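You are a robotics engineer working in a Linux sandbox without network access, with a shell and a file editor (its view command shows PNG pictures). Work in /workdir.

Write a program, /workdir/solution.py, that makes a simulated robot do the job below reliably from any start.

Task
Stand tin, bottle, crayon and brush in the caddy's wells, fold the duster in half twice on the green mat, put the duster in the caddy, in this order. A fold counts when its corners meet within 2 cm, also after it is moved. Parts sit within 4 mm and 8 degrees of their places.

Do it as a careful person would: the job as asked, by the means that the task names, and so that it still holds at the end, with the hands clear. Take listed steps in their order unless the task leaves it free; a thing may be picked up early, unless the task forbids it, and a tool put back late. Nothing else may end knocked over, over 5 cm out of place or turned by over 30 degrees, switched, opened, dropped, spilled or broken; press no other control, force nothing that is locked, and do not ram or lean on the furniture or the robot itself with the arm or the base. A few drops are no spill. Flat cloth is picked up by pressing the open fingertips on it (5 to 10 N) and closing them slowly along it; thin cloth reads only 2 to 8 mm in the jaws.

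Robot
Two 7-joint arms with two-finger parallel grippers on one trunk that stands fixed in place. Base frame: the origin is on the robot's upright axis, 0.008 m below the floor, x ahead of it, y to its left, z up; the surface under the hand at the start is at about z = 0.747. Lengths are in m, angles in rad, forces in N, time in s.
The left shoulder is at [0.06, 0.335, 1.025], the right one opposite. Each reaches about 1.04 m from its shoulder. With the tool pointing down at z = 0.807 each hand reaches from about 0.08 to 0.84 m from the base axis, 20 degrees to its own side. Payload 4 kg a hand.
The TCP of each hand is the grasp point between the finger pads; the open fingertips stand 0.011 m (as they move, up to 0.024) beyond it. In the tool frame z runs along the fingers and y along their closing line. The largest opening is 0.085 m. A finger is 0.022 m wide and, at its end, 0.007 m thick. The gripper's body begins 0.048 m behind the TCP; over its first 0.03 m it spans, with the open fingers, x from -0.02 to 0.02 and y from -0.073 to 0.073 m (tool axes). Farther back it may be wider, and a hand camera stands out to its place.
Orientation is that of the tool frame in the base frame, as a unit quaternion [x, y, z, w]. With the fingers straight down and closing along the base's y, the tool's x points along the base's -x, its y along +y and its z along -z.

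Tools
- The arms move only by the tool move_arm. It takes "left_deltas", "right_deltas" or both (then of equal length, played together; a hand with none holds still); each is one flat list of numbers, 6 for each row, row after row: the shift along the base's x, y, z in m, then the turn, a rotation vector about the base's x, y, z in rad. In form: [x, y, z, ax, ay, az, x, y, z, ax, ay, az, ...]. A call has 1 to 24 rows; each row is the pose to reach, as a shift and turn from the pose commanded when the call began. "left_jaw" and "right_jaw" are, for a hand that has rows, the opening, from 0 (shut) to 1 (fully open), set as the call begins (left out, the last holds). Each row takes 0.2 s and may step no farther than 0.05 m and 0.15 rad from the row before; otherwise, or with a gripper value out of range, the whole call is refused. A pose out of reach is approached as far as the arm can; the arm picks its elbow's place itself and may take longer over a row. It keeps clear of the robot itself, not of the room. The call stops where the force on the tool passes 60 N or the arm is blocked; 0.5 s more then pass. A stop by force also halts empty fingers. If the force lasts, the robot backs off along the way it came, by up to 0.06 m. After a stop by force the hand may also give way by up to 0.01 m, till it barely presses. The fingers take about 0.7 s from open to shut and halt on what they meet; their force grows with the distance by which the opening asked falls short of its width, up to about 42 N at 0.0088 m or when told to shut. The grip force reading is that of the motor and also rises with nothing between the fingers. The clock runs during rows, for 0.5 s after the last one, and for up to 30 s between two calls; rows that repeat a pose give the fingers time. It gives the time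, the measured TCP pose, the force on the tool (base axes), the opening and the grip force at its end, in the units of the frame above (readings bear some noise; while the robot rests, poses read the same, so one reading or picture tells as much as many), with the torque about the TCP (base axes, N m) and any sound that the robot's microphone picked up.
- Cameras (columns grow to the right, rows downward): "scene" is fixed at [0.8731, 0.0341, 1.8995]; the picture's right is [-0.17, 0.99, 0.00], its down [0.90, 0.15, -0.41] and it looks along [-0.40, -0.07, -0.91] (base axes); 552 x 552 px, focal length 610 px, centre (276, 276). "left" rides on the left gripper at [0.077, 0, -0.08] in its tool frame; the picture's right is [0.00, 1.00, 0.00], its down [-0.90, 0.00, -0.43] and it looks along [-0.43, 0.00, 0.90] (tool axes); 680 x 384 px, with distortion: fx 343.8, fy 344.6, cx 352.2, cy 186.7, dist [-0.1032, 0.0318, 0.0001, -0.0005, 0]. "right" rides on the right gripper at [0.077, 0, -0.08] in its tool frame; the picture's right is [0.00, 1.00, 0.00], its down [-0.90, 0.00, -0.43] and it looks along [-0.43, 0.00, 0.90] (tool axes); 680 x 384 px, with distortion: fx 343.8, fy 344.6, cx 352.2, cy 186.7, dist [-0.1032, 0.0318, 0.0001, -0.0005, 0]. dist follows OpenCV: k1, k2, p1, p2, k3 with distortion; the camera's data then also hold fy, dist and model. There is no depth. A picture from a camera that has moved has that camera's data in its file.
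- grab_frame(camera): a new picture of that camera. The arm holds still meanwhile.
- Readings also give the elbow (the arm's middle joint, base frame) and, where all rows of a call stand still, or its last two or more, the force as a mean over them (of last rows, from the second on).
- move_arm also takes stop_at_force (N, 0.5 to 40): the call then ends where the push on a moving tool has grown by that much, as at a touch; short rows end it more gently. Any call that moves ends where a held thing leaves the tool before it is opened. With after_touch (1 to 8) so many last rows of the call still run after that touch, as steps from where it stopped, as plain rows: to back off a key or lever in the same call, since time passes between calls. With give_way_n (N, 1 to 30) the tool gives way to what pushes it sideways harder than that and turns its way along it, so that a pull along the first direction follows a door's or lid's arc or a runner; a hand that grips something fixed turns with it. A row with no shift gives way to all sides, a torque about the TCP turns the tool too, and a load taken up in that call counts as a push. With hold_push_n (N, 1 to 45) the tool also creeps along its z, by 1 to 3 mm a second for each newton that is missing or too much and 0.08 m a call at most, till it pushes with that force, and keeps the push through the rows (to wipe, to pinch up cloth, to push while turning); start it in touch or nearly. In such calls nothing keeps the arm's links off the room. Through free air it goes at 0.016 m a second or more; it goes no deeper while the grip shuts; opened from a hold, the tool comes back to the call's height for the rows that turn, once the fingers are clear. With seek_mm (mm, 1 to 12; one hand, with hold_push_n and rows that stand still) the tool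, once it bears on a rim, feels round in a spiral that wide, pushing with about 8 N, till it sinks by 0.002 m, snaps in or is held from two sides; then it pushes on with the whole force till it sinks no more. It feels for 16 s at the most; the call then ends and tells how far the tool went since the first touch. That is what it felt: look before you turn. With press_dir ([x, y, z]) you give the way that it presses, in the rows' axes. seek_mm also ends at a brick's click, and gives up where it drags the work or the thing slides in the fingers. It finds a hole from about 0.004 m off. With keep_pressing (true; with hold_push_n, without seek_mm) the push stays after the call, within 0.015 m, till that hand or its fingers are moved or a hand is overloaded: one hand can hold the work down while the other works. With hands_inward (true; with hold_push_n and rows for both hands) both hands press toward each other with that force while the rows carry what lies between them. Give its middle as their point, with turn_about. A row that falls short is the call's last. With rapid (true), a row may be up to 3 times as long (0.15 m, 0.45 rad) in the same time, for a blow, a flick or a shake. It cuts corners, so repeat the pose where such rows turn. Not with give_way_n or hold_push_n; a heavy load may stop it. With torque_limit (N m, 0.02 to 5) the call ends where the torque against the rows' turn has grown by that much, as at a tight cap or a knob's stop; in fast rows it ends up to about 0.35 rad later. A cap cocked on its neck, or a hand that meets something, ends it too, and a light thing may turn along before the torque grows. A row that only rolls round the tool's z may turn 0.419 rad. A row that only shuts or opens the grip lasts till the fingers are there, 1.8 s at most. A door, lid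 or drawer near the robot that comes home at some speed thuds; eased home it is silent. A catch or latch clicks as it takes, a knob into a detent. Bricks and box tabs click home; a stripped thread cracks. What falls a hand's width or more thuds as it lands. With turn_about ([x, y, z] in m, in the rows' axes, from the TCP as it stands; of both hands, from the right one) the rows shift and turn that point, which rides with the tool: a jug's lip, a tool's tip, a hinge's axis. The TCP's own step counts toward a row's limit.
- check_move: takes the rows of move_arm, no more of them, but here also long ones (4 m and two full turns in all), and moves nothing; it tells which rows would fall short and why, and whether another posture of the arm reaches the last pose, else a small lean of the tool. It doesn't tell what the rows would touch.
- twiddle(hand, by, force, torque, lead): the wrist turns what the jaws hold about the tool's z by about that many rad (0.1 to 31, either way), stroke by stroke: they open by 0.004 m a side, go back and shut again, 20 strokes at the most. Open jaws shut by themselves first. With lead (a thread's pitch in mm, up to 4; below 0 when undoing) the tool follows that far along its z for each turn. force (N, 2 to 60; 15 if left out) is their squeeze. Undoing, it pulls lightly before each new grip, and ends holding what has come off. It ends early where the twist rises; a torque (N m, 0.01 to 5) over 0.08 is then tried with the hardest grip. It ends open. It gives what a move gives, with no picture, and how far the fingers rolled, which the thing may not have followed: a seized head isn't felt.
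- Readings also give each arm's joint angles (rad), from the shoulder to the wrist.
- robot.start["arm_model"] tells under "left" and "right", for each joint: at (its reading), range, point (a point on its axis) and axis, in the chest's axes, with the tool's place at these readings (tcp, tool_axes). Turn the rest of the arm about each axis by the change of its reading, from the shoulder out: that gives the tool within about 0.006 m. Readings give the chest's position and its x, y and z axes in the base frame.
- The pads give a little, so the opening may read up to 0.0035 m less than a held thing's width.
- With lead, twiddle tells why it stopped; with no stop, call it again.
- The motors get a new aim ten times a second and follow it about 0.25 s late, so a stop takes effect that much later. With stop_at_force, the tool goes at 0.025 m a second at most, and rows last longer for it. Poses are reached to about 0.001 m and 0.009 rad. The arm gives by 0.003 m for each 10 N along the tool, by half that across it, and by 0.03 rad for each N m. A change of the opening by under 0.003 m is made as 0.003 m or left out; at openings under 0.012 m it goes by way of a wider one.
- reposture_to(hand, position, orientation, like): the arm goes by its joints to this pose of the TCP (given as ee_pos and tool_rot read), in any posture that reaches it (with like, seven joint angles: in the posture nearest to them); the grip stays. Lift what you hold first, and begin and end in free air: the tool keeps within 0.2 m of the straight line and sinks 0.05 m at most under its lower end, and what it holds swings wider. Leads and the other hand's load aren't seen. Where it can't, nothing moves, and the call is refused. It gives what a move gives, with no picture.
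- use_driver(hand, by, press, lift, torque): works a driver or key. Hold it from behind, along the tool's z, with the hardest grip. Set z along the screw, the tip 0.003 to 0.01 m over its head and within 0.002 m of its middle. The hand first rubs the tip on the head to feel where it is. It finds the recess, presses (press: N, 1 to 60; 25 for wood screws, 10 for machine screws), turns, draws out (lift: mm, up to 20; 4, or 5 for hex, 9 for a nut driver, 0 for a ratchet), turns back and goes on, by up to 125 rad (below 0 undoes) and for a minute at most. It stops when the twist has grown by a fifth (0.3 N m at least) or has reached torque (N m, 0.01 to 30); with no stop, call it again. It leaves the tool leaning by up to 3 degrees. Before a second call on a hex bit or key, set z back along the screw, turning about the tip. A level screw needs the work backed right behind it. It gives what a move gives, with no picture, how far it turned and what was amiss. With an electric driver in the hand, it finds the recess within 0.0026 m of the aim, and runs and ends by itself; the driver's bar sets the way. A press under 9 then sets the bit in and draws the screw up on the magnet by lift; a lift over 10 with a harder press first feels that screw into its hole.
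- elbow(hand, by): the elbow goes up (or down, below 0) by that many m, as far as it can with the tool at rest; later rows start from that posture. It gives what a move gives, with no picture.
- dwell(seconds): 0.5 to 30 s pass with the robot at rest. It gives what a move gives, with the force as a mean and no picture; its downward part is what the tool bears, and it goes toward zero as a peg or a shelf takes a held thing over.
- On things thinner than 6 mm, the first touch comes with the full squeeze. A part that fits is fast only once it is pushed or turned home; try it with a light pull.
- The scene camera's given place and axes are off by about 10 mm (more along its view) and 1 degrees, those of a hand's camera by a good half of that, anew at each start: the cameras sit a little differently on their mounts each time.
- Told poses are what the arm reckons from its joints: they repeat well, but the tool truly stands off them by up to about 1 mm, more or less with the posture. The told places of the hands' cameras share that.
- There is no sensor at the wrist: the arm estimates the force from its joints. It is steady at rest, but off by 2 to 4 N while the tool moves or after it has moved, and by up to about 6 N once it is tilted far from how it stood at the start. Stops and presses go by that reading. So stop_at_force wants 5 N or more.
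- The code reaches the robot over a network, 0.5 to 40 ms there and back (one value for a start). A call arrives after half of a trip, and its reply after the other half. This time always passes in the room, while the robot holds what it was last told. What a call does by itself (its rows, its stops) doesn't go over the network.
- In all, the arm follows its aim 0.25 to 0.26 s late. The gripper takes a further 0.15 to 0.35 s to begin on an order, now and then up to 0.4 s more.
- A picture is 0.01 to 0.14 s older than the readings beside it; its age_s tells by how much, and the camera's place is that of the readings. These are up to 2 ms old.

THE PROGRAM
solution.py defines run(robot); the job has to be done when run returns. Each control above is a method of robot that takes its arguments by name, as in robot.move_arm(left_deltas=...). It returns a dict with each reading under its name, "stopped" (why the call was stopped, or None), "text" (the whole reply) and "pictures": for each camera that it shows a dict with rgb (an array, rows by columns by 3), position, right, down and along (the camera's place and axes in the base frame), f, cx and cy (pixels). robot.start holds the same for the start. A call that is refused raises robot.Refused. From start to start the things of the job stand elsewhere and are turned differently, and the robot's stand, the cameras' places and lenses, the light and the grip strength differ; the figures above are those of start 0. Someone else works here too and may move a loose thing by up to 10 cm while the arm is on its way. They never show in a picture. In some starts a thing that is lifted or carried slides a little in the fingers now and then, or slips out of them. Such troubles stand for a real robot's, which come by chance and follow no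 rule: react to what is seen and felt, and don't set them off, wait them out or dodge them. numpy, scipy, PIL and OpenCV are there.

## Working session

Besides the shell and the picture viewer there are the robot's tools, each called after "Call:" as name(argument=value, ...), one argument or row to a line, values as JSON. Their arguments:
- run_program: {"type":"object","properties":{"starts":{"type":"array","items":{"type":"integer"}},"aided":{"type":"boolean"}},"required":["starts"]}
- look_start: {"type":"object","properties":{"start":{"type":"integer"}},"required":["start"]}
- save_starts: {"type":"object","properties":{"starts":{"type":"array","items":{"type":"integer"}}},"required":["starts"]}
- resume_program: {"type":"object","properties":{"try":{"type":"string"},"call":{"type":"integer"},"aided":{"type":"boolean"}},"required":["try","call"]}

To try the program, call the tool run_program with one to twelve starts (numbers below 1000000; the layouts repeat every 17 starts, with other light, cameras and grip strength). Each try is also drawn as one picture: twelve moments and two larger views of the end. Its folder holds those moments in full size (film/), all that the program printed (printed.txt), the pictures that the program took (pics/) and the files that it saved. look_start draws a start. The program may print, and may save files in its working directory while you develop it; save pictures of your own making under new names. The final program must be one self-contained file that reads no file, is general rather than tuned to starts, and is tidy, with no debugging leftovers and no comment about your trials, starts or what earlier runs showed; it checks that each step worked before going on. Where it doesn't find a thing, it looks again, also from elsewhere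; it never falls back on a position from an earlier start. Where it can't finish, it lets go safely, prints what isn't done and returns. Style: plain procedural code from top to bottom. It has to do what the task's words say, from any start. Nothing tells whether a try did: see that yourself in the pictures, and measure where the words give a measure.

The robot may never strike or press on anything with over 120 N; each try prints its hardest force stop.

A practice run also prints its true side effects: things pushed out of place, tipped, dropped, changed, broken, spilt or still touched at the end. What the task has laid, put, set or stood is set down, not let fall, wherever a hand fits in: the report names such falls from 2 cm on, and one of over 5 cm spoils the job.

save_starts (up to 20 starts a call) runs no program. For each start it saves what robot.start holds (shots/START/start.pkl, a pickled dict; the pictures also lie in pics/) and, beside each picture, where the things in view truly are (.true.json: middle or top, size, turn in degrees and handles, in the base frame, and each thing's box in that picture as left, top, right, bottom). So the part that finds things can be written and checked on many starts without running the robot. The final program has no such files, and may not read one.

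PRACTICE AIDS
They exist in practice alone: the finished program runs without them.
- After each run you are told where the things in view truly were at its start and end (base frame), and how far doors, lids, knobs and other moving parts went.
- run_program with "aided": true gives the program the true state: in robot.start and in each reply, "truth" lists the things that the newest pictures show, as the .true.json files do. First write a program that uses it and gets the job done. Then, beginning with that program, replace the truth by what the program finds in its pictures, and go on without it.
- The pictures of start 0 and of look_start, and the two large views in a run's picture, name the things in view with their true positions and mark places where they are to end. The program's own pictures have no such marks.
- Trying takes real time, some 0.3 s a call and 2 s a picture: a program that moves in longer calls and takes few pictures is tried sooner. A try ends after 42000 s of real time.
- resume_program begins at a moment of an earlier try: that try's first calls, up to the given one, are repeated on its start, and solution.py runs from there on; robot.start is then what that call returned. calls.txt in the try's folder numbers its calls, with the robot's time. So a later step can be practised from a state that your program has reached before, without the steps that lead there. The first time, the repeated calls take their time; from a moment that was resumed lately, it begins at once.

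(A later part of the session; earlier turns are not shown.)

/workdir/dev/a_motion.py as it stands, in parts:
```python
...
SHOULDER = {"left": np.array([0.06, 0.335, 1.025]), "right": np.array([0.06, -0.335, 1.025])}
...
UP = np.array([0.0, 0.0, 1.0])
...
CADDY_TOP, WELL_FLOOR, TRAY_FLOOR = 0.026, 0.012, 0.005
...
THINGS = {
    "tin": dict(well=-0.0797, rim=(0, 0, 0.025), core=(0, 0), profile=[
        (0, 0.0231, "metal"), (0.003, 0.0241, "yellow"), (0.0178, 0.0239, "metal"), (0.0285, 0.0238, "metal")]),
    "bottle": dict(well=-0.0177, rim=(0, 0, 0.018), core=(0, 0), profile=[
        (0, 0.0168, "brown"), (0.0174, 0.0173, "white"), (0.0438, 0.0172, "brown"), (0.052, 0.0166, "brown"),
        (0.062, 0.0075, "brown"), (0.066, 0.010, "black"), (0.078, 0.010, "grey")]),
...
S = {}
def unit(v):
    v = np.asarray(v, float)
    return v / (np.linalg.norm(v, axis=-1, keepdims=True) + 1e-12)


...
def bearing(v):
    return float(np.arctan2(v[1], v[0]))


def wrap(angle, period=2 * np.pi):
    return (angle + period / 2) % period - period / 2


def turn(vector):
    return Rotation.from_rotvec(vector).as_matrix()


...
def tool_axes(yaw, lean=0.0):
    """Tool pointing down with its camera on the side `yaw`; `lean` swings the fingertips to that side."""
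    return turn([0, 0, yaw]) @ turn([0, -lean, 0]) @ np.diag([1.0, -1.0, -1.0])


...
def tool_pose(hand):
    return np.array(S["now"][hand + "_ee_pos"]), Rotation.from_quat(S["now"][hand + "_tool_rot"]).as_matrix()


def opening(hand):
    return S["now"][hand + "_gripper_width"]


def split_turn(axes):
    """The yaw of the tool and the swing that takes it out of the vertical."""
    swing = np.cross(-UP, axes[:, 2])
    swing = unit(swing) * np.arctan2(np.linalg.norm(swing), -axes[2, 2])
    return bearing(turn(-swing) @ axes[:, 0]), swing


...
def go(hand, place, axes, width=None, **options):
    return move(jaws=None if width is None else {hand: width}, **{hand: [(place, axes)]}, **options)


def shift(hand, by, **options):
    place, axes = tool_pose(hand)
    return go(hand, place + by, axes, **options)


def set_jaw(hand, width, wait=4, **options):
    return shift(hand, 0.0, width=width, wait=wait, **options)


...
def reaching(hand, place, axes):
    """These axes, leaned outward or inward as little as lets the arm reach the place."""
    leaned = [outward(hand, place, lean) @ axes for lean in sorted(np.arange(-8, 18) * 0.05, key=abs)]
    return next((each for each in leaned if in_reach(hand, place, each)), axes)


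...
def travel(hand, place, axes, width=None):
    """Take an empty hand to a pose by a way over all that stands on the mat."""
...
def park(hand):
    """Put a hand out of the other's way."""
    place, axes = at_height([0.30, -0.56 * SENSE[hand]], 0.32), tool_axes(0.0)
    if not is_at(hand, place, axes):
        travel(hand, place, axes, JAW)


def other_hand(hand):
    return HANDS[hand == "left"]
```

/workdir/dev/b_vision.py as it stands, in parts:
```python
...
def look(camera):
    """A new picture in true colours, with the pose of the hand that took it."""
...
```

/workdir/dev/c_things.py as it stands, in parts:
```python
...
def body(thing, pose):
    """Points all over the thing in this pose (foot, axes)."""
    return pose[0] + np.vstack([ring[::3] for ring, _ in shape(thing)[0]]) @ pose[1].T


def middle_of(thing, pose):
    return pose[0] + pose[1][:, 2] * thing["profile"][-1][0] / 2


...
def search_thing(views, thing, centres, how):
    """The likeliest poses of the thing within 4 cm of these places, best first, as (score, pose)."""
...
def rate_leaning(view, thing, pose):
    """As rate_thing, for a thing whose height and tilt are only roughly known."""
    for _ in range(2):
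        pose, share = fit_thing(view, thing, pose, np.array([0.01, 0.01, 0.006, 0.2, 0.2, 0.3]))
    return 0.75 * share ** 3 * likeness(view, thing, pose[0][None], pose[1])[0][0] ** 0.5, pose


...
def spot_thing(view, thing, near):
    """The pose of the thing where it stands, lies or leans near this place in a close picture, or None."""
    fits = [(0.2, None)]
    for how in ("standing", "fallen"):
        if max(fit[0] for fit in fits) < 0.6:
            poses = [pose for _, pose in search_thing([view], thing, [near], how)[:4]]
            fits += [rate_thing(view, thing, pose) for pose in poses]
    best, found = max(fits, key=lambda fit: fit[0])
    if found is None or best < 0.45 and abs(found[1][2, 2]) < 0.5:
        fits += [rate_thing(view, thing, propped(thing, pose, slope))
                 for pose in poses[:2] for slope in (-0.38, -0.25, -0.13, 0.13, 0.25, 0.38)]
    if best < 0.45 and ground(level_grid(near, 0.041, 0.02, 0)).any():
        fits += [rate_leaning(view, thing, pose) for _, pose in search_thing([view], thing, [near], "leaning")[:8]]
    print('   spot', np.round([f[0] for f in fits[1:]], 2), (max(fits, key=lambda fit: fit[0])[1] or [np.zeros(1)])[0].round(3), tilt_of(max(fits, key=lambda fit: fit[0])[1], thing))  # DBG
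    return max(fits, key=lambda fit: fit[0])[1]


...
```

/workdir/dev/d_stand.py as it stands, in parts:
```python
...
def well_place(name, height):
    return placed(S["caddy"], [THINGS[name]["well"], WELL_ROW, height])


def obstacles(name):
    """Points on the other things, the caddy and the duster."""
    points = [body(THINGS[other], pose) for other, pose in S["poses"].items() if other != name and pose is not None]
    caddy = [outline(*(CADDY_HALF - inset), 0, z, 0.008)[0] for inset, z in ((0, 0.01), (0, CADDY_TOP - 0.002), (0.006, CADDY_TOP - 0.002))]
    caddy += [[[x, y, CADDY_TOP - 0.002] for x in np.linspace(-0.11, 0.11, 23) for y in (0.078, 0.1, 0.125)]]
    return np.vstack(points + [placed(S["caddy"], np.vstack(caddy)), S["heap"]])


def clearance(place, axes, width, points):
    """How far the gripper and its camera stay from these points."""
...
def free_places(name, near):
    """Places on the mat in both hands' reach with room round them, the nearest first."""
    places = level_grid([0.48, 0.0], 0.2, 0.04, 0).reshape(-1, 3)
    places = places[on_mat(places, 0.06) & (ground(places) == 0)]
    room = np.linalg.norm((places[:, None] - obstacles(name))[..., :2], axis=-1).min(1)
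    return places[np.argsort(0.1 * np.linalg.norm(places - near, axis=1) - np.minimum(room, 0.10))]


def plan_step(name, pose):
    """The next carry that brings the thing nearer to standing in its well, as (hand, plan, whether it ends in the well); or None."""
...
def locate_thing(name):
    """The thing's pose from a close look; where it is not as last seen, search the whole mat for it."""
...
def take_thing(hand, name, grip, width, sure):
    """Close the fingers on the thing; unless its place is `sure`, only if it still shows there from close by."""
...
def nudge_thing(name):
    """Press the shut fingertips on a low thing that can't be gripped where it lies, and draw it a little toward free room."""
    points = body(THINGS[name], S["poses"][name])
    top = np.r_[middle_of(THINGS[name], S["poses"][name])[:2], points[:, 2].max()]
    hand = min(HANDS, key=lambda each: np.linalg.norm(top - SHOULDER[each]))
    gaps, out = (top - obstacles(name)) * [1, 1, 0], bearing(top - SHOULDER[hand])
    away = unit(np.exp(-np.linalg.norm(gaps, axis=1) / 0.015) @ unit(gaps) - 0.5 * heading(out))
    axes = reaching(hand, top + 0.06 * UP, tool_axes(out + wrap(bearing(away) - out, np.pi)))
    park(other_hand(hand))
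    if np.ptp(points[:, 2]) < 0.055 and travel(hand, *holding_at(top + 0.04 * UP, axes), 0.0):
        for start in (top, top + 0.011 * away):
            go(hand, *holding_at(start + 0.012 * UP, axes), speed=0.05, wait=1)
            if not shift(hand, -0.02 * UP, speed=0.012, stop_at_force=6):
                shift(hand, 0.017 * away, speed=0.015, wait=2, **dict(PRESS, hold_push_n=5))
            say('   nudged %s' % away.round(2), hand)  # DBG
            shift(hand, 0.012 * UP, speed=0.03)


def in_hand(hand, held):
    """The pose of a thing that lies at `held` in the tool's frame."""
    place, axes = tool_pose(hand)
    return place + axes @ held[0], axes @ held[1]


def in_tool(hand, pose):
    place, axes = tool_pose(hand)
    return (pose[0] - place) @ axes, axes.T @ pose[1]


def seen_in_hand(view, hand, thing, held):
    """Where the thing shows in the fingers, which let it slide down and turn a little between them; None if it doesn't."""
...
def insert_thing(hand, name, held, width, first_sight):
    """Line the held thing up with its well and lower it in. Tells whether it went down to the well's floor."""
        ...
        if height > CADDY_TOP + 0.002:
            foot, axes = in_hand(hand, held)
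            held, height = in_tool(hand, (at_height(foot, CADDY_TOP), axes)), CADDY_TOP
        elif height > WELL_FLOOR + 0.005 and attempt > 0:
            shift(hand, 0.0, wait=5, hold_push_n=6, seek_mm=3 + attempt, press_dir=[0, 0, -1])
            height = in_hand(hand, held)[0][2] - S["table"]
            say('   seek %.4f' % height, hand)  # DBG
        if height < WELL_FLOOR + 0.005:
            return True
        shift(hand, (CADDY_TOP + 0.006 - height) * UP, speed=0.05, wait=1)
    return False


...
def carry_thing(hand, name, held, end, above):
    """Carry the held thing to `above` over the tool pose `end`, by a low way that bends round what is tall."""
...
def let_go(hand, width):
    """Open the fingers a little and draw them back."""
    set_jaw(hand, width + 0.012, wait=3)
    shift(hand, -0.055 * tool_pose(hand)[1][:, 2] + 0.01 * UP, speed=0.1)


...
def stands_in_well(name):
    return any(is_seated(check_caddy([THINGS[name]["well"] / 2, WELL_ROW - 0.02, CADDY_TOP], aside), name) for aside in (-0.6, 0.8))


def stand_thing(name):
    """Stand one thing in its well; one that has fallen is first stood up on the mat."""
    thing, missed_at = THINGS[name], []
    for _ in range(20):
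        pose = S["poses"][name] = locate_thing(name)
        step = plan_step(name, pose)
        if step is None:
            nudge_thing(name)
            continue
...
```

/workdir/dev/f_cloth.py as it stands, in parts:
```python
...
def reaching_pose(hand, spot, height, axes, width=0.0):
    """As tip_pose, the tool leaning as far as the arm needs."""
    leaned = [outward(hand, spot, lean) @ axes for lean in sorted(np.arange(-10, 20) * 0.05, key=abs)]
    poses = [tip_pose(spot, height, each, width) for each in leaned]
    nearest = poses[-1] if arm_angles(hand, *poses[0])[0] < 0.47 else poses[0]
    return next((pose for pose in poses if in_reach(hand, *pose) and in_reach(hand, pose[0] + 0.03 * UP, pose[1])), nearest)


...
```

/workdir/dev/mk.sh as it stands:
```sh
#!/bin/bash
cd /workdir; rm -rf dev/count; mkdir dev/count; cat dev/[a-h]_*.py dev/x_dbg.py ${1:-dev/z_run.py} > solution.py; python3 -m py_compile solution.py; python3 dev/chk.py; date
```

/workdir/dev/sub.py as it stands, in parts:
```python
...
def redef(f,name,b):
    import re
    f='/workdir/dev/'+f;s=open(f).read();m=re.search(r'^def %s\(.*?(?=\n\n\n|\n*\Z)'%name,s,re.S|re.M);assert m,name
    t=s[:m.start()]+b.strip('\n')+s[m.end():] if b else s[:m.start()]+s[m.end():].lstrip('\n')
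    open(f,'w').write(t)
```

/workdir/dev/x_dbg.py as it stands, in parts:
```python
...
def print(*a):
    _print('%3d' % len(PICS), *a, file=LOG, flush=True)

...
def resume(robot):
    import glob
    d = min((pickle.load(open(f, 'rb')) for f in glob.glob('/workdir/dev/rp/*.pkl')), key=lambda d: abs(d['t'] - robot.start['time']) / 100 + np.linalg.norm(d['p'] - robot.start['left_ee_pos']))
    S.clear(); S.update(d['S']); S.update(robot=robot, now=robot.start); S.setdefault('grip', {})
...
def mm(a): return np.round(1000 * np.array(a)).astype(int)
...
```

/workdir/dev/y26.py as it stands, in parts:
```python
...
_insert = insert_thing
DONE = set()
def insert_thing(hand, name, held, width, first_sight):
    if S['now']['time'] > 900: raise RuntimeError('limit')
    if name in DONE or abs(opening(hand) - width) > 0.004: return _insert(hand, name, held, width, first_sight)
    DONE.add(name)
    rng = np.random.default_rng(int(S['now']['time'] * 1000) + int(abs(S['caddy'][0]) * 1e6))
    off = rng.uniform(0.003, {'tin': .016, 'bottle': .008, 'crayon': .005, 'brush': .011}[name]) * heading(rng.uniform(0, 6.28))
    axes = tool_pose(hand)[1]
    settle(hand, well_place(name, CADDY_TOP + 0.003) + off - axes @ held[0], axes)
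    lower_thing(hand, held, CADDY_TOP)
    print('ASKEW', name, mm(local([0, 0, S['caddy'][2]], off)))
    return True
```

```bash
cd /workdir; cat > dev/br.sh <<'E'
#!/bin/bash
for d in runs/$1*; do echo "== $d"; grep -E 'spot|ASKEW|merit|seated|STOOD|Stopped|!s|nudged' $d/log.txt | python3 -c "
import sys,re
for l in sys.stdin:
    m=re.match(r'\s*(\d+)\s+spot \[([^\]]*)\] \[[^\]]*\](.*)',l)
    if m:
        r=[float(x) for x in m[2].split()]; print(m[1],'spot %.2f #%d/%d'%(max(r),r.index(max(r)),len(r)),m[3]); continue
    l=re.sub(r' +',' ',l.strip())
    if 'seated' in l: l=re.sub(r'\[.*\] \S+ ','tilt ',l)
    if '!s' in l: l=re.sub(r' F .*\[\'',' ',l)[:110]
    if 'merit' in l: l=l.split(' yaws')[0]
    print(l[:120])
"; done
E
chmod +x dev/br.sh; dev/br.sh 145
```

```text
== runs/145_start260
14 spot 0.76 #0/1  err [-1  0 -1] tilt 0 true 0
14 tin 82.5 right True merit 7.7 lean 0.3
17 ASKEW tin [ -3 7 -741]
18 seated? tin 0.67 0.34 1.0 tilt 18
19 seated? tin 1.0 0.99 1.0 tilt 18
20 spot 0.75 #0/1  err [-1  1 -1] tilt 0 true 0
20 bottle 110.8 right True merit 7.65 lean 0.3
23 ASKEW bottle [ 1 -5 -741]
24 seated? bottle 0.37 0.01 0.0 tilt 90
25 seated? bottle 0.24 0.01 0.0 tilt 90
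26 spot 0.57 #1/5  err [-2  0  0] tilt 90 true 90
26 bottle 144.1 right False merit 4.53 lean 0.3
30 spot 0.57 #1/5  err [0 0 0] tilt 90 true 90
30 bottle 175.7 right False merit 7.36 lean 0.4
34 spot 0.73 #0/1  err [-1  0 -1] tilt 0 true 0
34 bottle 209.1 right True merit 7.68 lean 0.3
39 seated? bottle 0.93 0.27 1.0 tilt 0
40 spot 0.76 #0/1  err [-1  0  0] tilt 0 true 0
40 crayon 240.1 right True merit 7.58 lean 0.3
43 ASKEW crayon [ -4 2 -741]
44 seated? crayon 0.67 0.25 1.0 tilt 90
45 seated? crayon 0.34 0.06 1.0 tilt 90
46 spot 0.77 #1/5  err [-1  0  0] tilt 90 true 90
46 crayon 275.2 right False merit 5.86 lean 0.4
50 spot 0.74 #0/1  err [-2  1  0] tilt 0 true 0
50 crayon 301.3 right True merit 7.67 lean 0.3
55 seated? crayon 1.0 0.2 1.0 tilt 0
56 spot 0.80 #0/4  err [-1  0 -1] tilt 0 true 0
56 brush 333.8 right True merit 4.85 lean 0.15
59 ASKEW brush [ -1 -4 -741]
60 seated? brush 0.93 0.99 1.0 tilt 18
60 STOOD 358.0
== runs/145_start261
14 spot 0.82 #0/1  err [0 0 0] tilt 0 true 0
14 tin 82.9 right True merit 8.0 lean 0.0
17 ASKEW tin [ -10 2 -744]
18 seated? tin 0.48 0.47 1.0 tilt 22
19 seated? tin 0.74 0.87 1.0 tilt 22
20 spot 0.77 #0/1  err [ 0 -1  0] tilt 0 true 0
20 bottle 111.7 right True merit 7.98 lean 0.0
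23 ASKEW bottle [ -2 6 -744]
24 seated? bottle 0.36 0.01 0.0 tilt 90
25 seated? bottle 0.37 0.01 0.0 tilt 90
26 spot 0.04 #18/25  NONE true [0.586, -0.363, 0.766] -82.0 90
29 spot 0.60 #1/5  err [0 0 0] tilt 90 true 90
29 bottle 152.8 right False merit 7.98 lean 0.0
33 spot 0.53 #1/5  err [1 0 0] tilt 90 true 90
33 bottle 174.7 right False merit 7.24 lean 0.55
37 spot 0.78 #0/1  err [ 1 -1  0] tilt 0 true 0
37 bottle 210.6 right True merit 7.97 lean 0.0
42 seated? bottle 0.95 0.63 1.0 tilt 0
43 spot 0.76 #0/1  err [0 0 0] tilt 0 true 0
43 crayon 240.2 right True merit 7.98 lean 0.0
46 ASKEW crayon [ -2 -3 -744]
47 seated? crayon 0.33 0.07 1.0 tilt 90
48 seated? crayon 0.58 0.15 1.0 tilt 90
49 spot 0.89 #1/5  err [ 1 -1  0] tilt 90 true 90
49 crayon 269.7 right False merit 6.1 lean 0.0
53 spot 0.66 #1/5  err [-1  0  0] tilt 90 true 90
53 crayon 300.3 right False merit 7.38 lean 0.4
57 spot 0.81 #0/1  err [1 0 0] tilt 0 true 0
57 crayon 334.3 right True merit 7.97 lean 0.0
60 !stop 347.4 right [0.6324, -0.4073, 0.8758] stopped in row 19 (right hand): the held thing left the tool; t
61 seated? crayon 0.49 0.13 1.0 tilt 0
62 seated? crayon 0.34 0.06 1.0 tilt 0
63 spot 0.61 #0/1  err [0 0 0] tilt 0 true 0
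63 crayon 359.0 right True merit 7.98 lean 0.0
66 !stop 370.3 right [0.6135, -0.4536, 0.8425] stopped in row 9 (right hand): the held thing left the tool; th
67 seated? crayon 0.48 0.12 1.0 tilt 0
68 seated? crayon 0.34 0.06 1.0 tilt 0
69 spot 0.62 #0/1  err [0 0 0] tilt 0 true 0
69 crayon 382.0 right True merit 7.97 lean 0.0
74 seated? crayon 0.92 0.49 1.0 tilt 0
75 spot 0.96 #0/4  err [1 0 0] tilt 0 true 0
75 brush 409.2 right True merit 7.94 lean 0.0
78 ASKEW brush [ -2 10 -744]
79 seated? brush 0.39 0.1 1.0 tilt 0
80 seated? brush 0.57 0.26 1.0 tilt 0
81 spot 0.53 #0/8  err [0 0 0] tilt 0 true 0
81 brush 441.0 right True merit 7.89 lean 0.0
86 seated? brush 0.98 0.99 1.0 tilt 0
86 STOOD 461.6
== runs/145_start264
14 spot 0.79 #0/1  err [-1 -1 -1] tilt 0 true 0
14 tin 80.6 right True merit 7.7 lean 0.3
17 ASKEW tin [ -7 11 -738]
18 seated? tin 0.4 0.2 0.58 tilt 0
19 seated? tin 0.36 0.2 1.0 tilt 0
20 spot 0.61 #0/1  err [-1 -1 -1] tilt 0 true 0
20 tin 109.8 right True merit 7.85 lean 0.15
25 seated? tin 0.86 0.79 1.0 tilt 0
26 spot 0.75 #0/1  err [ 0  0 -1] tilt 0 true 0
26 bottle 134.2 right True merit 7.83 lean 0.15
29 ASKEW bottle [ 5 4 -738]
30 seated? bottle 0.27 0.01 0.25 tilt 90
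31 seated? bottle 0.45 0.02 0.17 tilt 90
32 spot 0.32 #2/25  err [ 0 -1  0] tilt 90 true 90
32 bottle 165.6 right False merit 2.77 lean 0.4
36 spot 0.76 #0/1  err [ 0 -1 -1] tilt 0 true 0
36 bottle 200.6 right True merit 7.82 lean 0.15
41 seated? bottle 0.96 0.18 1.0 tilt 0
42 spot 0.72 #0/1  err [ 0 -1  0] tilt 0 true 0
42 crayon 230.5 right True merit 7.82 lean 0.15
45 ASKEW crayon [ 2 -4 -738]
46 seated? crayon 0.46 0.13 1.0 tilt 90
47 seated? crayon 0.38 0.07 1.0 tilt 90
48 spot 0.32 #19/25  err [-188  162   19] tilt 18 true 90
48 crayon 262.7 right True merit 4.69 lean 0.15
50 spot 0.18 #17/25  NONE true [0.957, -0.429, 0.747] 129.0 90
53 spot 0.07 #1/25  NONE true [0.957, -0.429, 0.747] 129.0 90
54 spot 0.05 #18/25  NONE true [0.957, -0.429, 0.747] 129.0 90
55 spot 0.12 #20/25  NONE true [0.957, -0.429, 0.747] 129.0 90
56 spot 0.07 #1/25  NONE true [0.957, -0.429, 0.747] 129.0 90
57 spot 0.13 #17/25  NONE true [0.957, -0.429, 0.747] 129.0 90
58 spot 0.16 #18/25  NONE true [0.957, -0.429, 0.747] 129.0 90
61 spot 0.02 #3/17  NONE true [0.957, -0.429, 0.747] 129.0 90
62 spot 0.22 #18/25  err [-189  217   43] tilt 19 true 90
62 crayon 336.3 right True merit 4.46 lean 0.15
64 spot 0.09 #20/25  NONE true [0.957, -0.429, 0.747] 129.0 90
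67 spot 0.03 #18/25  NONE true [0.957, -0.429, 0.747] 129.0 90
68 spot 0.11 #17/25  NONE true [0.957, -0.429, 0.747] 129.0 90
69 spot 0.15 #20/25  NONE true [0.957, -0.429, 0.747] 129.0 90
70 spot 0.03 #1/25  NONE true [0.957, -0.429, 0.747] 129.0 90
71 spot 0.15 #17/25  NONE true [0.957, -0.429, 0.747] 129.0 90
72 spot 0.12 #18/25  NONE true [0.957, -0.429, 0.747] 129.0 90
75 spot 0.25 #17/25  err [-202  218   43] tilt 19 true 90
75 crayon 400.6 right True merit 4.46 lean 0.15
77 spot 0.08 #18/25  NONE true [0.957, -0.429, 0.747] 129.0 90
80 spot 0.14 #17/25  NONE true [0.957, -0.429, 0.747] 129.0 90
81 spot 0.02 #5/25  NONE true [0.957, -0.429, 0.747] 129.0 90
82 spot 0.04 #3/25  NONE true [0.957, -0.429, 0.747] 129.0 90
83 spot 0.05 #9/25  NONE true [0.957, -0.429, 0.747] 129.0 90
84 spot 0.09 #18/25  NONE true [0.957, -0.429, 0.747] 129.0 90
85 spot 0.07 #7/25  NONE true [0.957, -0.429, 0.747] 129.0 90
88 spot 0.23 #17/25  err [-202  218   43] tilt 19 true 90
88 crayon 467.5 right True merit 4.46 lean 0.15
91 spot 0.07 #19/25  NONE true [0.957, -0.429, 0.747] 129.0 90
94 spot 0.02 #9/25  NONE true [0.957, -0.429, 0.747] 129.0 90
95 spot 0.02 #17/25  NONE true [0.957, -0.429, 0.747] 129.0 90
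96 spot 0.11 #18/25  NONE true [0.957, -0.429, 0.747] 129.0 90
97 spot 0.06 #2/25  NONE true [0.957, -0.429, 0.747] 129.0 90
98 spot 0.08 #18/25  NONE true [0.957, -0.429, 0.747] 129.0 90
99 spot 0.04 #21/25  NONE true [0.957, -0.429, 0.747] 129.0 90
102 spot 0.14 #17/25  NONE true [0.957, -0.429, 0.747] 129.0 90
103 spot 0.03 #2/17  NONE true [0.957, -0.429, 0.747] 129.0 90
104 spot 0.01 #1/17  NONE true [0.957, -0.429, 0.747] 129.0 90
105 spot 0.17 #18/25  NONE true [0.957, -0.429, 0.747] 129.0 90
106 spot 0.02 #17/25  NONE true [0.957, -0.429, 0.747] 129.0 90
107 spot 0.14 #19/25  NONE true [0.957, -0.429, 0.747] 129.0 90
110 spot 0.09 #17/25  NONE true [0.957, -0.429, 0.747] 129.0 90
111 spot 0.03 #1/25  NONE true [0.957, -0.429, 0.747] 129.0 90
112 spot 0.02 #0/17  NONE true [0.957, -0.429, 0.747] 129.0 90
113 spot 0.14 #24/25  NONE true [0.957, -0.429, 0.747] 129.0 90
114 spot 0.08 #18/25  NONE true [0.957, -0.429, 0.747] 129.0 90
115 spot 0.12 #18/25  NONE true [0.957, -0.429, 0.747] 129.0 90
115 Stopped: the crayon was not found
== runs/145_start266
14 spot 0.80 #0/1  err [-1  1  0] tilt 0 true 0
14 tin 83.4 right True merit 7.7 lean 0.3
17 ASKEW tin [ 15 -4 -743]
18 seated? tin 0.52 0.57 1.0 tilt 24
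19 seated? tin 0.63 0.56 1.0 tilt 24
20 spot 0.59 #17/25  err [ 0  1 -1] tilt 22 true 24
20 nudged [-0.8 -0.6 0. ] 129.4 right [0.8057, -0.141, 0.8236] F [-4.0, 1.0, 4.7] w 0.0 gf 28.8 q [0.1, 1.2, -0.5, 0.8, 
20 nudged [-0.8 -0.6 0. ] 136.1 right [0.7973, -0.1479, 0.8163] F [-2.9, -0.2, 2.5] w 0.0 gf 29.4 q [0.1, 1.1, -0.5, 0.8
21 spot 0.61 #5/13  err [ 0  2 -1] tilt 19 true 21
21 nudged [-0.72 -0.69 0. ] 153.5 right [0.8043, -0.1401, 0.8195] F [-2.4, -1.8, 3.2] w 0.0 gf 29.5 q [0.1, 1.2, -0.5, 0
21 nudged [-0.72 -0.69 0. ] 157.8 right [0.8097, -0.1358, 0.8122] F [-2.6, 0.4, 0.6] w 0.0 gf 29.9 q [0.1, 1.2, -0.5, 0.
22 spot 0.49 #19/25  err [ 1 -8 16] tilt 33 true 0
22 nudged [-0.75 -0.67 0. ] 172.8 right [0.8169, -0.1311, 0.8257] F [-2.9, -0.4, 3.1] w 0.0 gf 28.9 q [0.2, 1.2, -0.4, 0
22 nudged [-0.75 -0.67 0. ] 177.4 right [0.8083, -0.1382, 0.8245] F [-3.5, -1.0, 3.3] w 0.0 gf 28.9 q [0.1, 1.2, -0.4, 0
23 spot 0.42 #17/25  err [ 2 -3 12] tilt 37 true 0
23 nudged [-0.73 -0.69 0. ] 192.1 right [0.8177, -0.1268, 0.8225] F [-1.8, 0.4, 2.1] w 0.0 gf 30.0 q [0.2, 1.2, -0.4, 0.
23 nudged [-0.73 -0.69 0. ] 196.7 right [0.8096, -0.1335, 0.8218] F [-2.3, 0.5, 2.9] w 0.0 gf 30.1 q [0.1, 1.2, -0.4, 0.
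24 spot 0.53 #17/25  err [ 2 -3 14] tilt 37 true 0
24 nudged [-0.74 -0.68 0. ] 211.7 right [0.8164, -0.1278, 0.8244] F [-2.9, -0.9, 2.8] w 0.0 gf 30.3 q [0.1, 1.2, -0.4, 0
24 nudged [-0.74 -0.68 0. ] 216.2 right [0.8091, -0.1353, 0.8236] F [-2.5, 0.6, 4.3] w 0.0 gf 29.7 q [0.1, 1.1, -0.4, 0.
25 spot 0.47 #18/25  err [ 1 -8 15] tilt 28 true 0
25 nudged [-0.76 -0.65 0. ] 231.1 right [0.8169, -0.1321, 0.8227] F [-2.9, -2.2, 2.7] w 0.0 gf 27.6 q [0.2, 1.2, -0.4, 0
25 nudged [-0.76 -0.65 0. ] 235.7 right [0.8088, -0.1384, 0.8227] F [-2.3, 0.7, 2.5] w 0.0 gf 28.0 q [0.1, 1.2, -0.4, 0.
26 spot 0.49 #18/25  err [ 1 -5 13] tilt 36 true 0
26 nudged [-0.72 -0.7 0. ] 250.6 right [0.8168, -0.1291, 0.8232] F [-3.1, -0.8, 3.8] w 0.0 gf 29.4 q [0.2, 1.2, -0.4, 0.
26 nudged [-0.72 -0.7 0. ] 255.1 right [0.809, -0.1365, 0.8237] F [-2.7, -2.0, 2.5] w 0.0 gf 29.6 q [0.1, 1.2, -0.4, 0.7
27 spot 0.55 #24/25  err [ 0 -6 14] tilt 30 true 0
27 nudged [-0.71 -0.7 0. ] 270.2 right [0.8153, -0.1305, 0.8228] F [-2.4, 0.2, 3.3] w 0.0 gf 29.6 q [0.2, 1.2, -0.4, 0.7
27 nudged [-0.71 -0.7 0. ] 274.7 right [0.8078, -0.1382, 0.8236] F [-1.7, 0.2, 3.2] w 0.0 gf 29.4 q [0.1, 1.2, -0.4, 0.7
28 spot 0.52 #6/13  err [ 0 -5 12] tilt 36 true 0
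28 nudged [-0.71 -0.71 0. ] 289.7 right [0.8167, -0.1287, 0.823] F [-1.8, -0.7, 3.0] w 0.0 gf 29.6 q [0.2, 1.2, -0.3, 0.
28 nudged [-0.71 -0.71 0. ] 294.2 right [0.8086, -0.1365, 0.822] F [-2.4, -0.8, 4.0] w 0.0 gf 29.6 q [0.1, 1.2, -0.4, 0.
29 spot 0.49 #19/25  err [ 1 -8 16] tilt 33 true 0
29 nudged [-0.74 -0.67 0. ] 309.5 right [0.8167, -0.1317, 0.8254] F [-1.2, 0.1, 2.6] w 0.0 gf 29.8 q [0.2, 1.2, -0.4, 0.
29 nudged [-0.74 -0.67 0. ] 314.1 right [0.809, -0.1391, 0.8246] F [-2.6, -0.8, 2.3] w 0.0 gf 30.2 q [0.1, 1.1, -0.4, 0.
30 spot 0.56 #18/25  err [ 1 -4 13] tilt 37 true 0
30 nudged [-0.72 -0.69 0. ] 329.0 right [0.8168, -0.1284, 0.823] F [-2.7, -0.8, 3.4] w 0.0 gf 30.0 q [0.2, 1.2, -0.3, 0.
30 nudged [-0.72 -0.69 0. ] 333.6 right [0.8093, -0.1365, 0.8232] F [-2.2, 0.3, 1.3] w 0.0 gf 30.2 q [0.2, 1.2, -0.3, 0.
31 spot 0.54 #17/25  err [ 2 -5 14] tilt 37 true 0
31 nudged [-0.75 -0.66 0. ] 348.2 right [0.8179, -0.1287, 0.8248] F [-2.0, -1.0, 3.0] w 0.0 gf 28.3 q [0.2, 1.2, -0.3, 0
31 nudged [-0.75 -0.66 0. ] 352.8 right [0.8098, -0.1358, 0.8238] F [-3.1, -1.3, 3.0] w 0.0 gf 28.4 q [0.2, 1.2, -0.3, 0
32 spot 0.52 #18/25  err [ 1 -5 13] tilt 36 true 0
32 nudged [-0.72 -0.69 0. ] 367.6 right [0.8162, -0.128, 0.8238] F [-3.4, 0.3, 3.5] w 0.0 gf 26.9 q [0.2, 1.2, -0.3, 0.6
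32 nudged [-0.72 -0.69 0. ] 372.2 right [0.8093, -0.136, 0.8225] F [-2.8, 0.4, 2.3] w 0.0 gf 27.3 q [0.2, 1.2, -0.3, 0.7
33 spot 0.46 #19/25  err [ 1 -7 15] tilt 31 true 0
33 nudged [-0.74 -0.67 0. ] 388.6 right [0.8172, -0.1311, 0.8252] F [-3.7, -0.7, 1.9] w 0.0 gf 19.2 q [0.2, 1.2, -0.3, 0
33 nudged [-0.74 -0.67 0. ] 393.1 right [0.8088, -0.1392, 0.8248] F [-2.1, -0.9, 1.1] w 0.0 gf 19.5 q [0.2, 1.1, -0.3, 0
34 spot 0.59 #17/25  err [ 2 -3 13] tilt 37 true 0
34 nudged [-0.74 -0.68 0. ] 407.7 right [0.8179, -0.1279, 0.8241] F [-1.9, -0.9, 4.5] w 0.0 gf 23.2 q [0.2, 1.2, -0.3, 0
34 nudged [-0.74 -0.68 0. ] 412.4 right [0.8101, -0.1351, 0.8232] F [-2.6, 0.0, 2.2] w 0.0 gf 23.8 q [0.2, 1.1, -0.3, 0.
35 spot 0.40 #9/13  err [ 0 -4  9] tilt 27 true 0
35 nudged [-0.69 -0.73 0. ] 428.9 right [0.8171, -0.1273, 0.818] F [-1.6, 0.7, 1.9] w 0.0 gf 26.4 q [0.2, 1.2, -0.3, 0.6
35 nudged [-0.69 -0.73 0. ] 433.4 right [0.8083, -0.1365, 0.8173] F [-3.0, -0.8, 3.3] w 0.0 gf 26.7 q [0.2, 1.2, -0.3, 0
36 spot 0.42 #24/25  err [ 1 -8 15] tilt 30 true 0
36 nudged [-0.75 -0.66 0. ] 448.2 right [0.8178, -0.1316, 0.8253] F [-2.0, -0.6, 2.2] w 0.0 gf 29.4 q [0.2, 1.2, -0.2, 0
36 nudged [-0.75 -0.66 0. ] 452.7 right [0.8093, -0.1394, 0.8244] F [-2.0, -0.9, 2.0] w 0.0 gf 29.8 q [0.2, 1.1, -0.2, 0
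37 spot 0.54 #19/25  err [ 0 -4  9] tilt 28 true 0
37 nudged [-0.68 -0.73 0. ] 468.8 right [0.8156, -0.1287, 0.8174] F [-2.6, 0.3, 3.4] w 0.0 gf 28.9 q [0.2, 1.2, -0.2, 0.
37 nudged [-0.68 -0.73 0. ] 473.3 right [0.8078, -0.136, 0.8167] F [-2.0, 1.1, 2.0] w 0.0 gf 29.0 q [0.2, 1.1, -0.2, 0.7
38 spot 0.53 #20/25  err [ 1 -7 14] tilt 31 true 0
38 nudged [-0.74 -0.68 0. ] 488.5 right [0.8159, -0.1311, 0.8234] F [-1.1, -0.6, 1.4] w 0.0 gf 29.4 q [0.2, 1.2, -0.2, 0
38 nudged [-0.74 -0.68 0. ] 493.1 right [0.8089, -0.1382, 0.8235] F [-3.5, 1.5, 1.4] w 0.0 gf 29.5 q [0.2, 1.1, -0.2, 0.
38 Stopped: the tin would not go into its well
== runs/145_start267
14 spot 0.80 #0/1  err [0 0 0] tilt 0 true 0
14 tin 92.5 right True merit 8.0 lean 0.0
17 ASKEW tin [ -12 -6 -740]
18 seated? tin 0.89 0.98 1.0 tilt 20
19 spot 0.78 #0/1  err [-1  0  0] tilt 0 true 0
19 bottle 120.8 right True merit 7.67 lean 0.3
22 ASKEW bottle [ 0 5 -740]
23 seated? bottle 0.43 0.02 0.27 tilt 90
24 seated? bottle 0.29 0.01 0.11 tilt 90
25 spot 0.55 #1/5  err [-1  0  1] tilt 90 true 90
25 bottle 151.2 right False merit 6.18 lean 0.55
29 spot 0.76 #0/1  err [-1  0  0] tilt 0 true 0
29 bottle 182.4 right True merit 8.0 lean 0.0
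34 seated? bottle 0.37 0.01 0.0 tilt 0
35 seated? bottle 0.4 0.01 0.07 tilt 0
36 spot 0.76 #0/1  err [0 0 0] tilt 0 true 0
36 bottle 220.0 right True merit 8.0 lean 0.0
41 seated? bottle 0.97 0.57 1.0 tilt 0
42 spot 0.76 #0/1  err [0 0 0] tilt 0 true 0
42 crayon 249.0 right True merit 8.0 lean 0.0
45 ASKEW crayon [ 4 -2 -740]
46 seated? crayon 0.36 0.08 1.0 tilt 35
47 seated? crayon 0.33 0.18 1.0 tilt 35
48 spot 0.47 #17/25  err [ 1 -1  3] tilt 35 true 35
48 crayon 278.7 right True merit 5.03 lean 0.0
51 spot 0.43 #17/25  err [ 0  1 -1] tilt 35 true 35
51 crayon 291.1 right True merit 4.88 lean 0.15
56 seated? crayon 0.95 0.57 1.0 tilt 0
57 spot 0.90 #0/4  err [0 0 0] tilt 0 true 0
57 brush 320.4 right True merit 7.96 lean 0.0
60 ASKEW brush [ -3 5 -740]
61 seated? brush 0.53 0.55 0.99 tilt 19
62 seated? brush 0.83 0.81 1.0 tilt 19
62 STOOD 347.8
== runs/145_start269
14 spot 0.80 #0/1  err [0 0 0] tilt 0 true 0
14 tin 81.3 right True merit 8.0 lean 0.0
17 ASKEW tin [ 0 -3 -738]
18 seated? tin 0.67 0.63 1.0 tilt 21
19 seated? tin 0.88 0.94 1.0 tilt 21
20 spot 0.47 #18/25  err [1 1 0] tilt 19 true 21
20 tin 108.2 right True merit 7.75 lean 0.15
25 seated? tin 0.95 0.81 1.0 tilt 0
26 spot 0.73 #0/1  err [1 0 0] tilt 0 true 0
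26 bottle 133.2 right True merit 8.0 lean 0.0
29 ASKEW bottle [ -3 2 -738]
30 seated? bottle 0.45 0.02 0.05 tilt 89
31 seated? bottle 0.5 0.05 0.97 tilt 89
32 spot 0.56 #1/5  err [0 0 1] tilt 90 true 89
32 bottle 161.8 right False merit 4.25 lean 0.55
36 spot 0.74 #0/1  err [1 0 0] tilt 0 true 0
36 bottle 186.7 right True merit 8.0 lean 0.0
41 seated? bottle 0.95 0.51 1.0 tilt 0
42 spot 0.54 #0/5  err [0 0 0] tilt 4 true 4
42 crayon 212.2 right True merit 7.85 lean 0.15
45 ASKEW crayon [ 1 -4 -738]
46 seated? crayon 0.71 0.18 1.0 tilt 90
47 seated? crayon 0.29 0.06 1.0 tilt 90
48 spot 0.73 #1/5  err [1 0 1] tilt 90 true 90
48 nudged [0.93 0.37 0. ] 255.9 right [0.7568, -0.1488, 0.8065] F [1.1, -2.7, 5.1] w 0.0 gf 31.7 q [0.2, 1.2, -0.1, 0.5,
48 nudged [0.93 0.37 0. ] 262.5 right [0.767, -0.1427, 0.8051] F [0.3, 0.5, 5.5] w 0.0 gf 32.0 q [0.2, 1.3, -0.1, 0.4, 0
49 spot 0.24 #17/25  err [-172 -202   26] tilt 11 true 90
49 crayon 267.2 right True merit 5.8 lean 0.15
51 spot 0.18 #18/25  NONE true [0.922, 0.016, 0.747] -132.0 90
54 spot 0.11 #19/25  NONE true [0.922, 0.016, 0.747] -132.0 90
55 spot 0.07 #17/25  NONE true [0.922, 0.016, 0.747] -132.0 90
56 spot 0.14 #17/25  NONE true [0.922, 0.016, 0.747] -132.0 90
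57 spot 0.12 #19/25  NONE true [0.922, 0.016, 0.747] -132.0 90
58 spot 0.08 #0/25  NONE true [0.922, 0.016, 0.747] -132.0 90
59 spot 0.12 #18/25  NONE true [0.922, 0.016, 0.747] -132.0 90
62 spot 0.18 #17/25  NONE true [0.922, 0.016, 0.747] -132.0 90
63 spot 0.05 #2/25  NONE true [0.922, 0.016, 0.747] -132.0 90
64 spot 0.02 #5/17  NONE true [0.922, 0.016, 0.747] -132.0 90
65 spot 0.03 #17/25  NONE true [0.922, 0.016, 0.747] -132.0 90
66 spot 0.14 #17/25  NONE true [0.922, 0.016, 0.747] -132.0 90
67 spot 0.27 #17/25  err [-177 -197   27] tilt 25 true 90
67 crayon 361.3 right True merit 1.68 lean 0.45
69 spot 0.27 #23/25  err [-198 -207   76] tilt 23 true 90
69 crayon 374.6 right True merit 5.52 lean 0.0
71 spot 0.30 #17/25  err [-172 -208   36] tilt 17 true 90
71 crayon 381.6 right True merit 5.28 lean 0.45
73 spot 0.15 #20/25  NONE true [0.922, 0.016, 0.747] -132.0 90
76 spot 0.08 #19/25  NONE true [0.922, 0.016, 0.747] -132.0 90
77 spot 0.17 #19/25  NONE true [0.922, 0.016, 0.747] -132.0 90
78 spot 0.04 #18/25  NONE true [0.922, 0.016, 0.747] -132.0 90
79 spot 0.04 #0/25  NONE true [0.922, 0.016, 0.747] -132.0 90
80 spot 0.10 #19/25  NONE true [0.922, 0.016, 0.747] -132.0 90
83 spot 0.15 #17/25  NONE true [0.922, 0.016, 0.747] -132.0 90
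84 spot 0.08 #17/25  NONE true [0.922, 0.016, 0.747] -132.0 90
85 spot 0.01 #0/17  NONE true [0.922, 0.016, 0.747] -132.0 90
86 spot 0.03 #17/25  NONE true [0.922, 0.016, 0.747] -132.0 90
87 spot 0.17 #17/25  NONE true [0.922, 0.016, 0.747] -132.0 90
88 spot 0.15 #18/25  NONE true [0.922, 0.016, 0.747] -132.0 90
91 spot 0.06 #12/17  NONE true [0.922, 0.016, 0.747] -132.0 90
92 spot 0.12 #18/25  NONE true [0.922, 0.016, 0.747] -132.0 90
93 spot 0.02 #7/17  NONE true [0.922, 0.016, 0.747] -132.0 90
94 spot 0.06 #2/25  NONE true [0.922, 0.016, 0.747] -132.0 90
94 Stopped: the crayon was not found
```

```bash
cd /workdir && cat > /tmp/p.py <<'E'
import sys; sys.path.insert(0,'/workdir/dev'); from sub import *
sub('c_things.py','''        fits += [rate_leaning(view, thing, pose) for _, pose in search_thing([view], thing, [near], "leaning")[:8]]
''','''        leaning = [rate_leaning(view, thing, pose) for _, pose in search_thing([view], thing, [near], "leaning")[:8]]
        fits += [fit for fit in leaning if fit[0] > 0.34]
        print('   leaning', np.round([f[0] for f in leaning], 2))  # DBG
''')
sub('d_stand.py','''and draw it a little toward free room."""''','''and draw it a little toward free room.

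    One that has caught on its well's rim is drawn toward the well."""''')
sub('d_stand.py','''    axes = reaching(hand, top + 0.06 * UP, tool_axes(out + wrap(''','''    if np.linalg.norm(way_home(name)) < 0.02:
        away = unit(way_home(name))
    axes = reaching(hand, top + 0.06 * UP, tool_axes(out + wrap(''')
sub('d_stand.py','''def obstacles(name):''','''def way_home(name):
    """The level step from where the thing's foot was last known to be to its well."""
    return (well_place(name, 0) - S["poses"][name][0]) * [1, 1, 0]


def obstacles(name):''')
redef('d_stand.py','stand_thing','''def feels_seated(name):
    """Whether a light touch finds the thing's top as low as it is when the thing stands on its well's floor."""
    well, top = well_place(name, 0), WELL_FLOOR + THINGS[name]["profile"][-1][0]
    place, axes = reaching_pose("right", well, top, tool_axes(bearing(well - SHOULDER["right"])))
    if not travel("right", place + 0.03 * UP, axes, 0.0):
        return False
    touched = not go("right", place - 0.007 * UP, axes, speed=0.012, stop_at_force=6)
    print('   seated by touch', touched, mm(tool_pose("right")[0][2] - place[2]))  # DBG
    return touched and tool_pose("right")[0][2] < place[2] + 0.0025


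def bring_thing(hand, name, width, end, to_well):
    """Take the gripped thing to the tool pose `end`, or into its well there, and let go; failing that, put it on a free place.

    Tells whether it went down to the well's floor."""
    thing, pose = THINGS[name], S["poses"][name]
    grip, held = tool_pose(hand), in_tool(hand, pose)
    squared = turn(np.cross(held[1][:, 2], unit(held[1][:, 2] * [1, 0, 1]))) @ held[1]
    held = (middle_of(thing, held) * [1, 0, 1] - middle_of(thing, (0, squared)), squared)
    sight = seen_in_hand(look(hand), hand, thing, held)
    arrived = carry_thing(hand, name, held, end, CADDY_TOP - WELL_FLOOR + 0.021)
    done = arrived and to_well and insert_thing(hand, name, held, width, sight)
    if not done and opening(hand) > width - 0.005:
        if to_well or not arrived:
            spare = free_places(name, grip[0])[0] - np.r_[middle_of(thing, pose)[:2], body(thing, pose)[:, 2].min()]
            end = (grip[0] + spare, grip[1])
            carry_thing(hand, name, held, end, 0.015)
        go(hand, end[0] + 0.02 * UP, end[1], speed=0.08)
        shift(hand, -0.026 * UP, speed=0.012, stop_at_force=6)
    S["poses"][name] = in_hand(hand, held)
    let_go(hand, width)
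    return done


def stand_thing(name):
    """Stand one thing in its well; one that has fallen is first stood up on the mat."""
    thing, missed_at = THINGS[name], []
    for _ in range(20):
        pose = S["poses"][name] = locate_thing(name)
        step, sent, done = plan_step(name, pose), False, False
        if step is None:
            nudge_thing(name)
        else:
            hand, (_, grip, width, end), to_well = step
            print(name, S["now"]["time"], hand, to_well, 'merit', round(_, 2), 'lean', np.linalg.norm(split_turn(grip[1])[1]).round(2), 'yaws', round(split_turn(grip[1])[0], 2), round(split_turn(end[1])[0], 2))  # DBG
            park(other_hand(hand))
            sure = any(np.linalg.norm(middle_of(thing, pose) - place) < 0.006 for place in missed_at)
            if take_thing(hand, name, grip, width, sure):
                sent, done = to_well, bring_thing(hand, name, width, end, to_well)
            else:
                missed_at.append(middle_of(thing, pose))
                let_go(hand, width + 0.008)
                if clearance(*grip, width + 0.02, obstacles(name)) < 0.006:
                    nudge_thing(name)
        if (sent or np.linalg.norm(way_home(name)) < 0.03) and stands_in_well(name) and (done or feels_seated(name)):
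            return
    raise RuntimeError(f"the {name} would not go into its well")
''')
sub('y26.py','''    return True
''','''    let_go(hand, width); set_jaw(hand, width - 0.007)
    return False
''')
sub('y26.py','DONE = set()','DONE = ["bottle", "crayon"] * 2')
sub('y26.py','if name in DONE or','if DONE.count(name) > 1 or')
sub('y26.py','DONE.add(name)','DONE.append(name)')
sub('y26.py',"rng.uniform(0.003,","rng.uniform(0.0015,")
sub('y26.py',"> 900","> 520")
E
python3 /tmp/p.py; sed -i "s/grep -E 'spot|ASKEW|merit|seated|STOOD|Stopped|!s|nudged' \$d\/log.txt/grep -E 'spot|ASKEW|merit|seated|STOOD|Stopped|!s|nudged' \$d\/log.txt | grep -vE 'tilt 0 true 0|(bottle|crayon) .*(merit| 0\$)' | head -\${2:-45}/; s/    print(l\[:120\])/    print(l[:34] if 'nudged' in l else l[:120])/" dev/br.sh; dev/mk.sh dev/y26.py
```

```text
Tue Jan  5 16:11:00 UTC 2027
```

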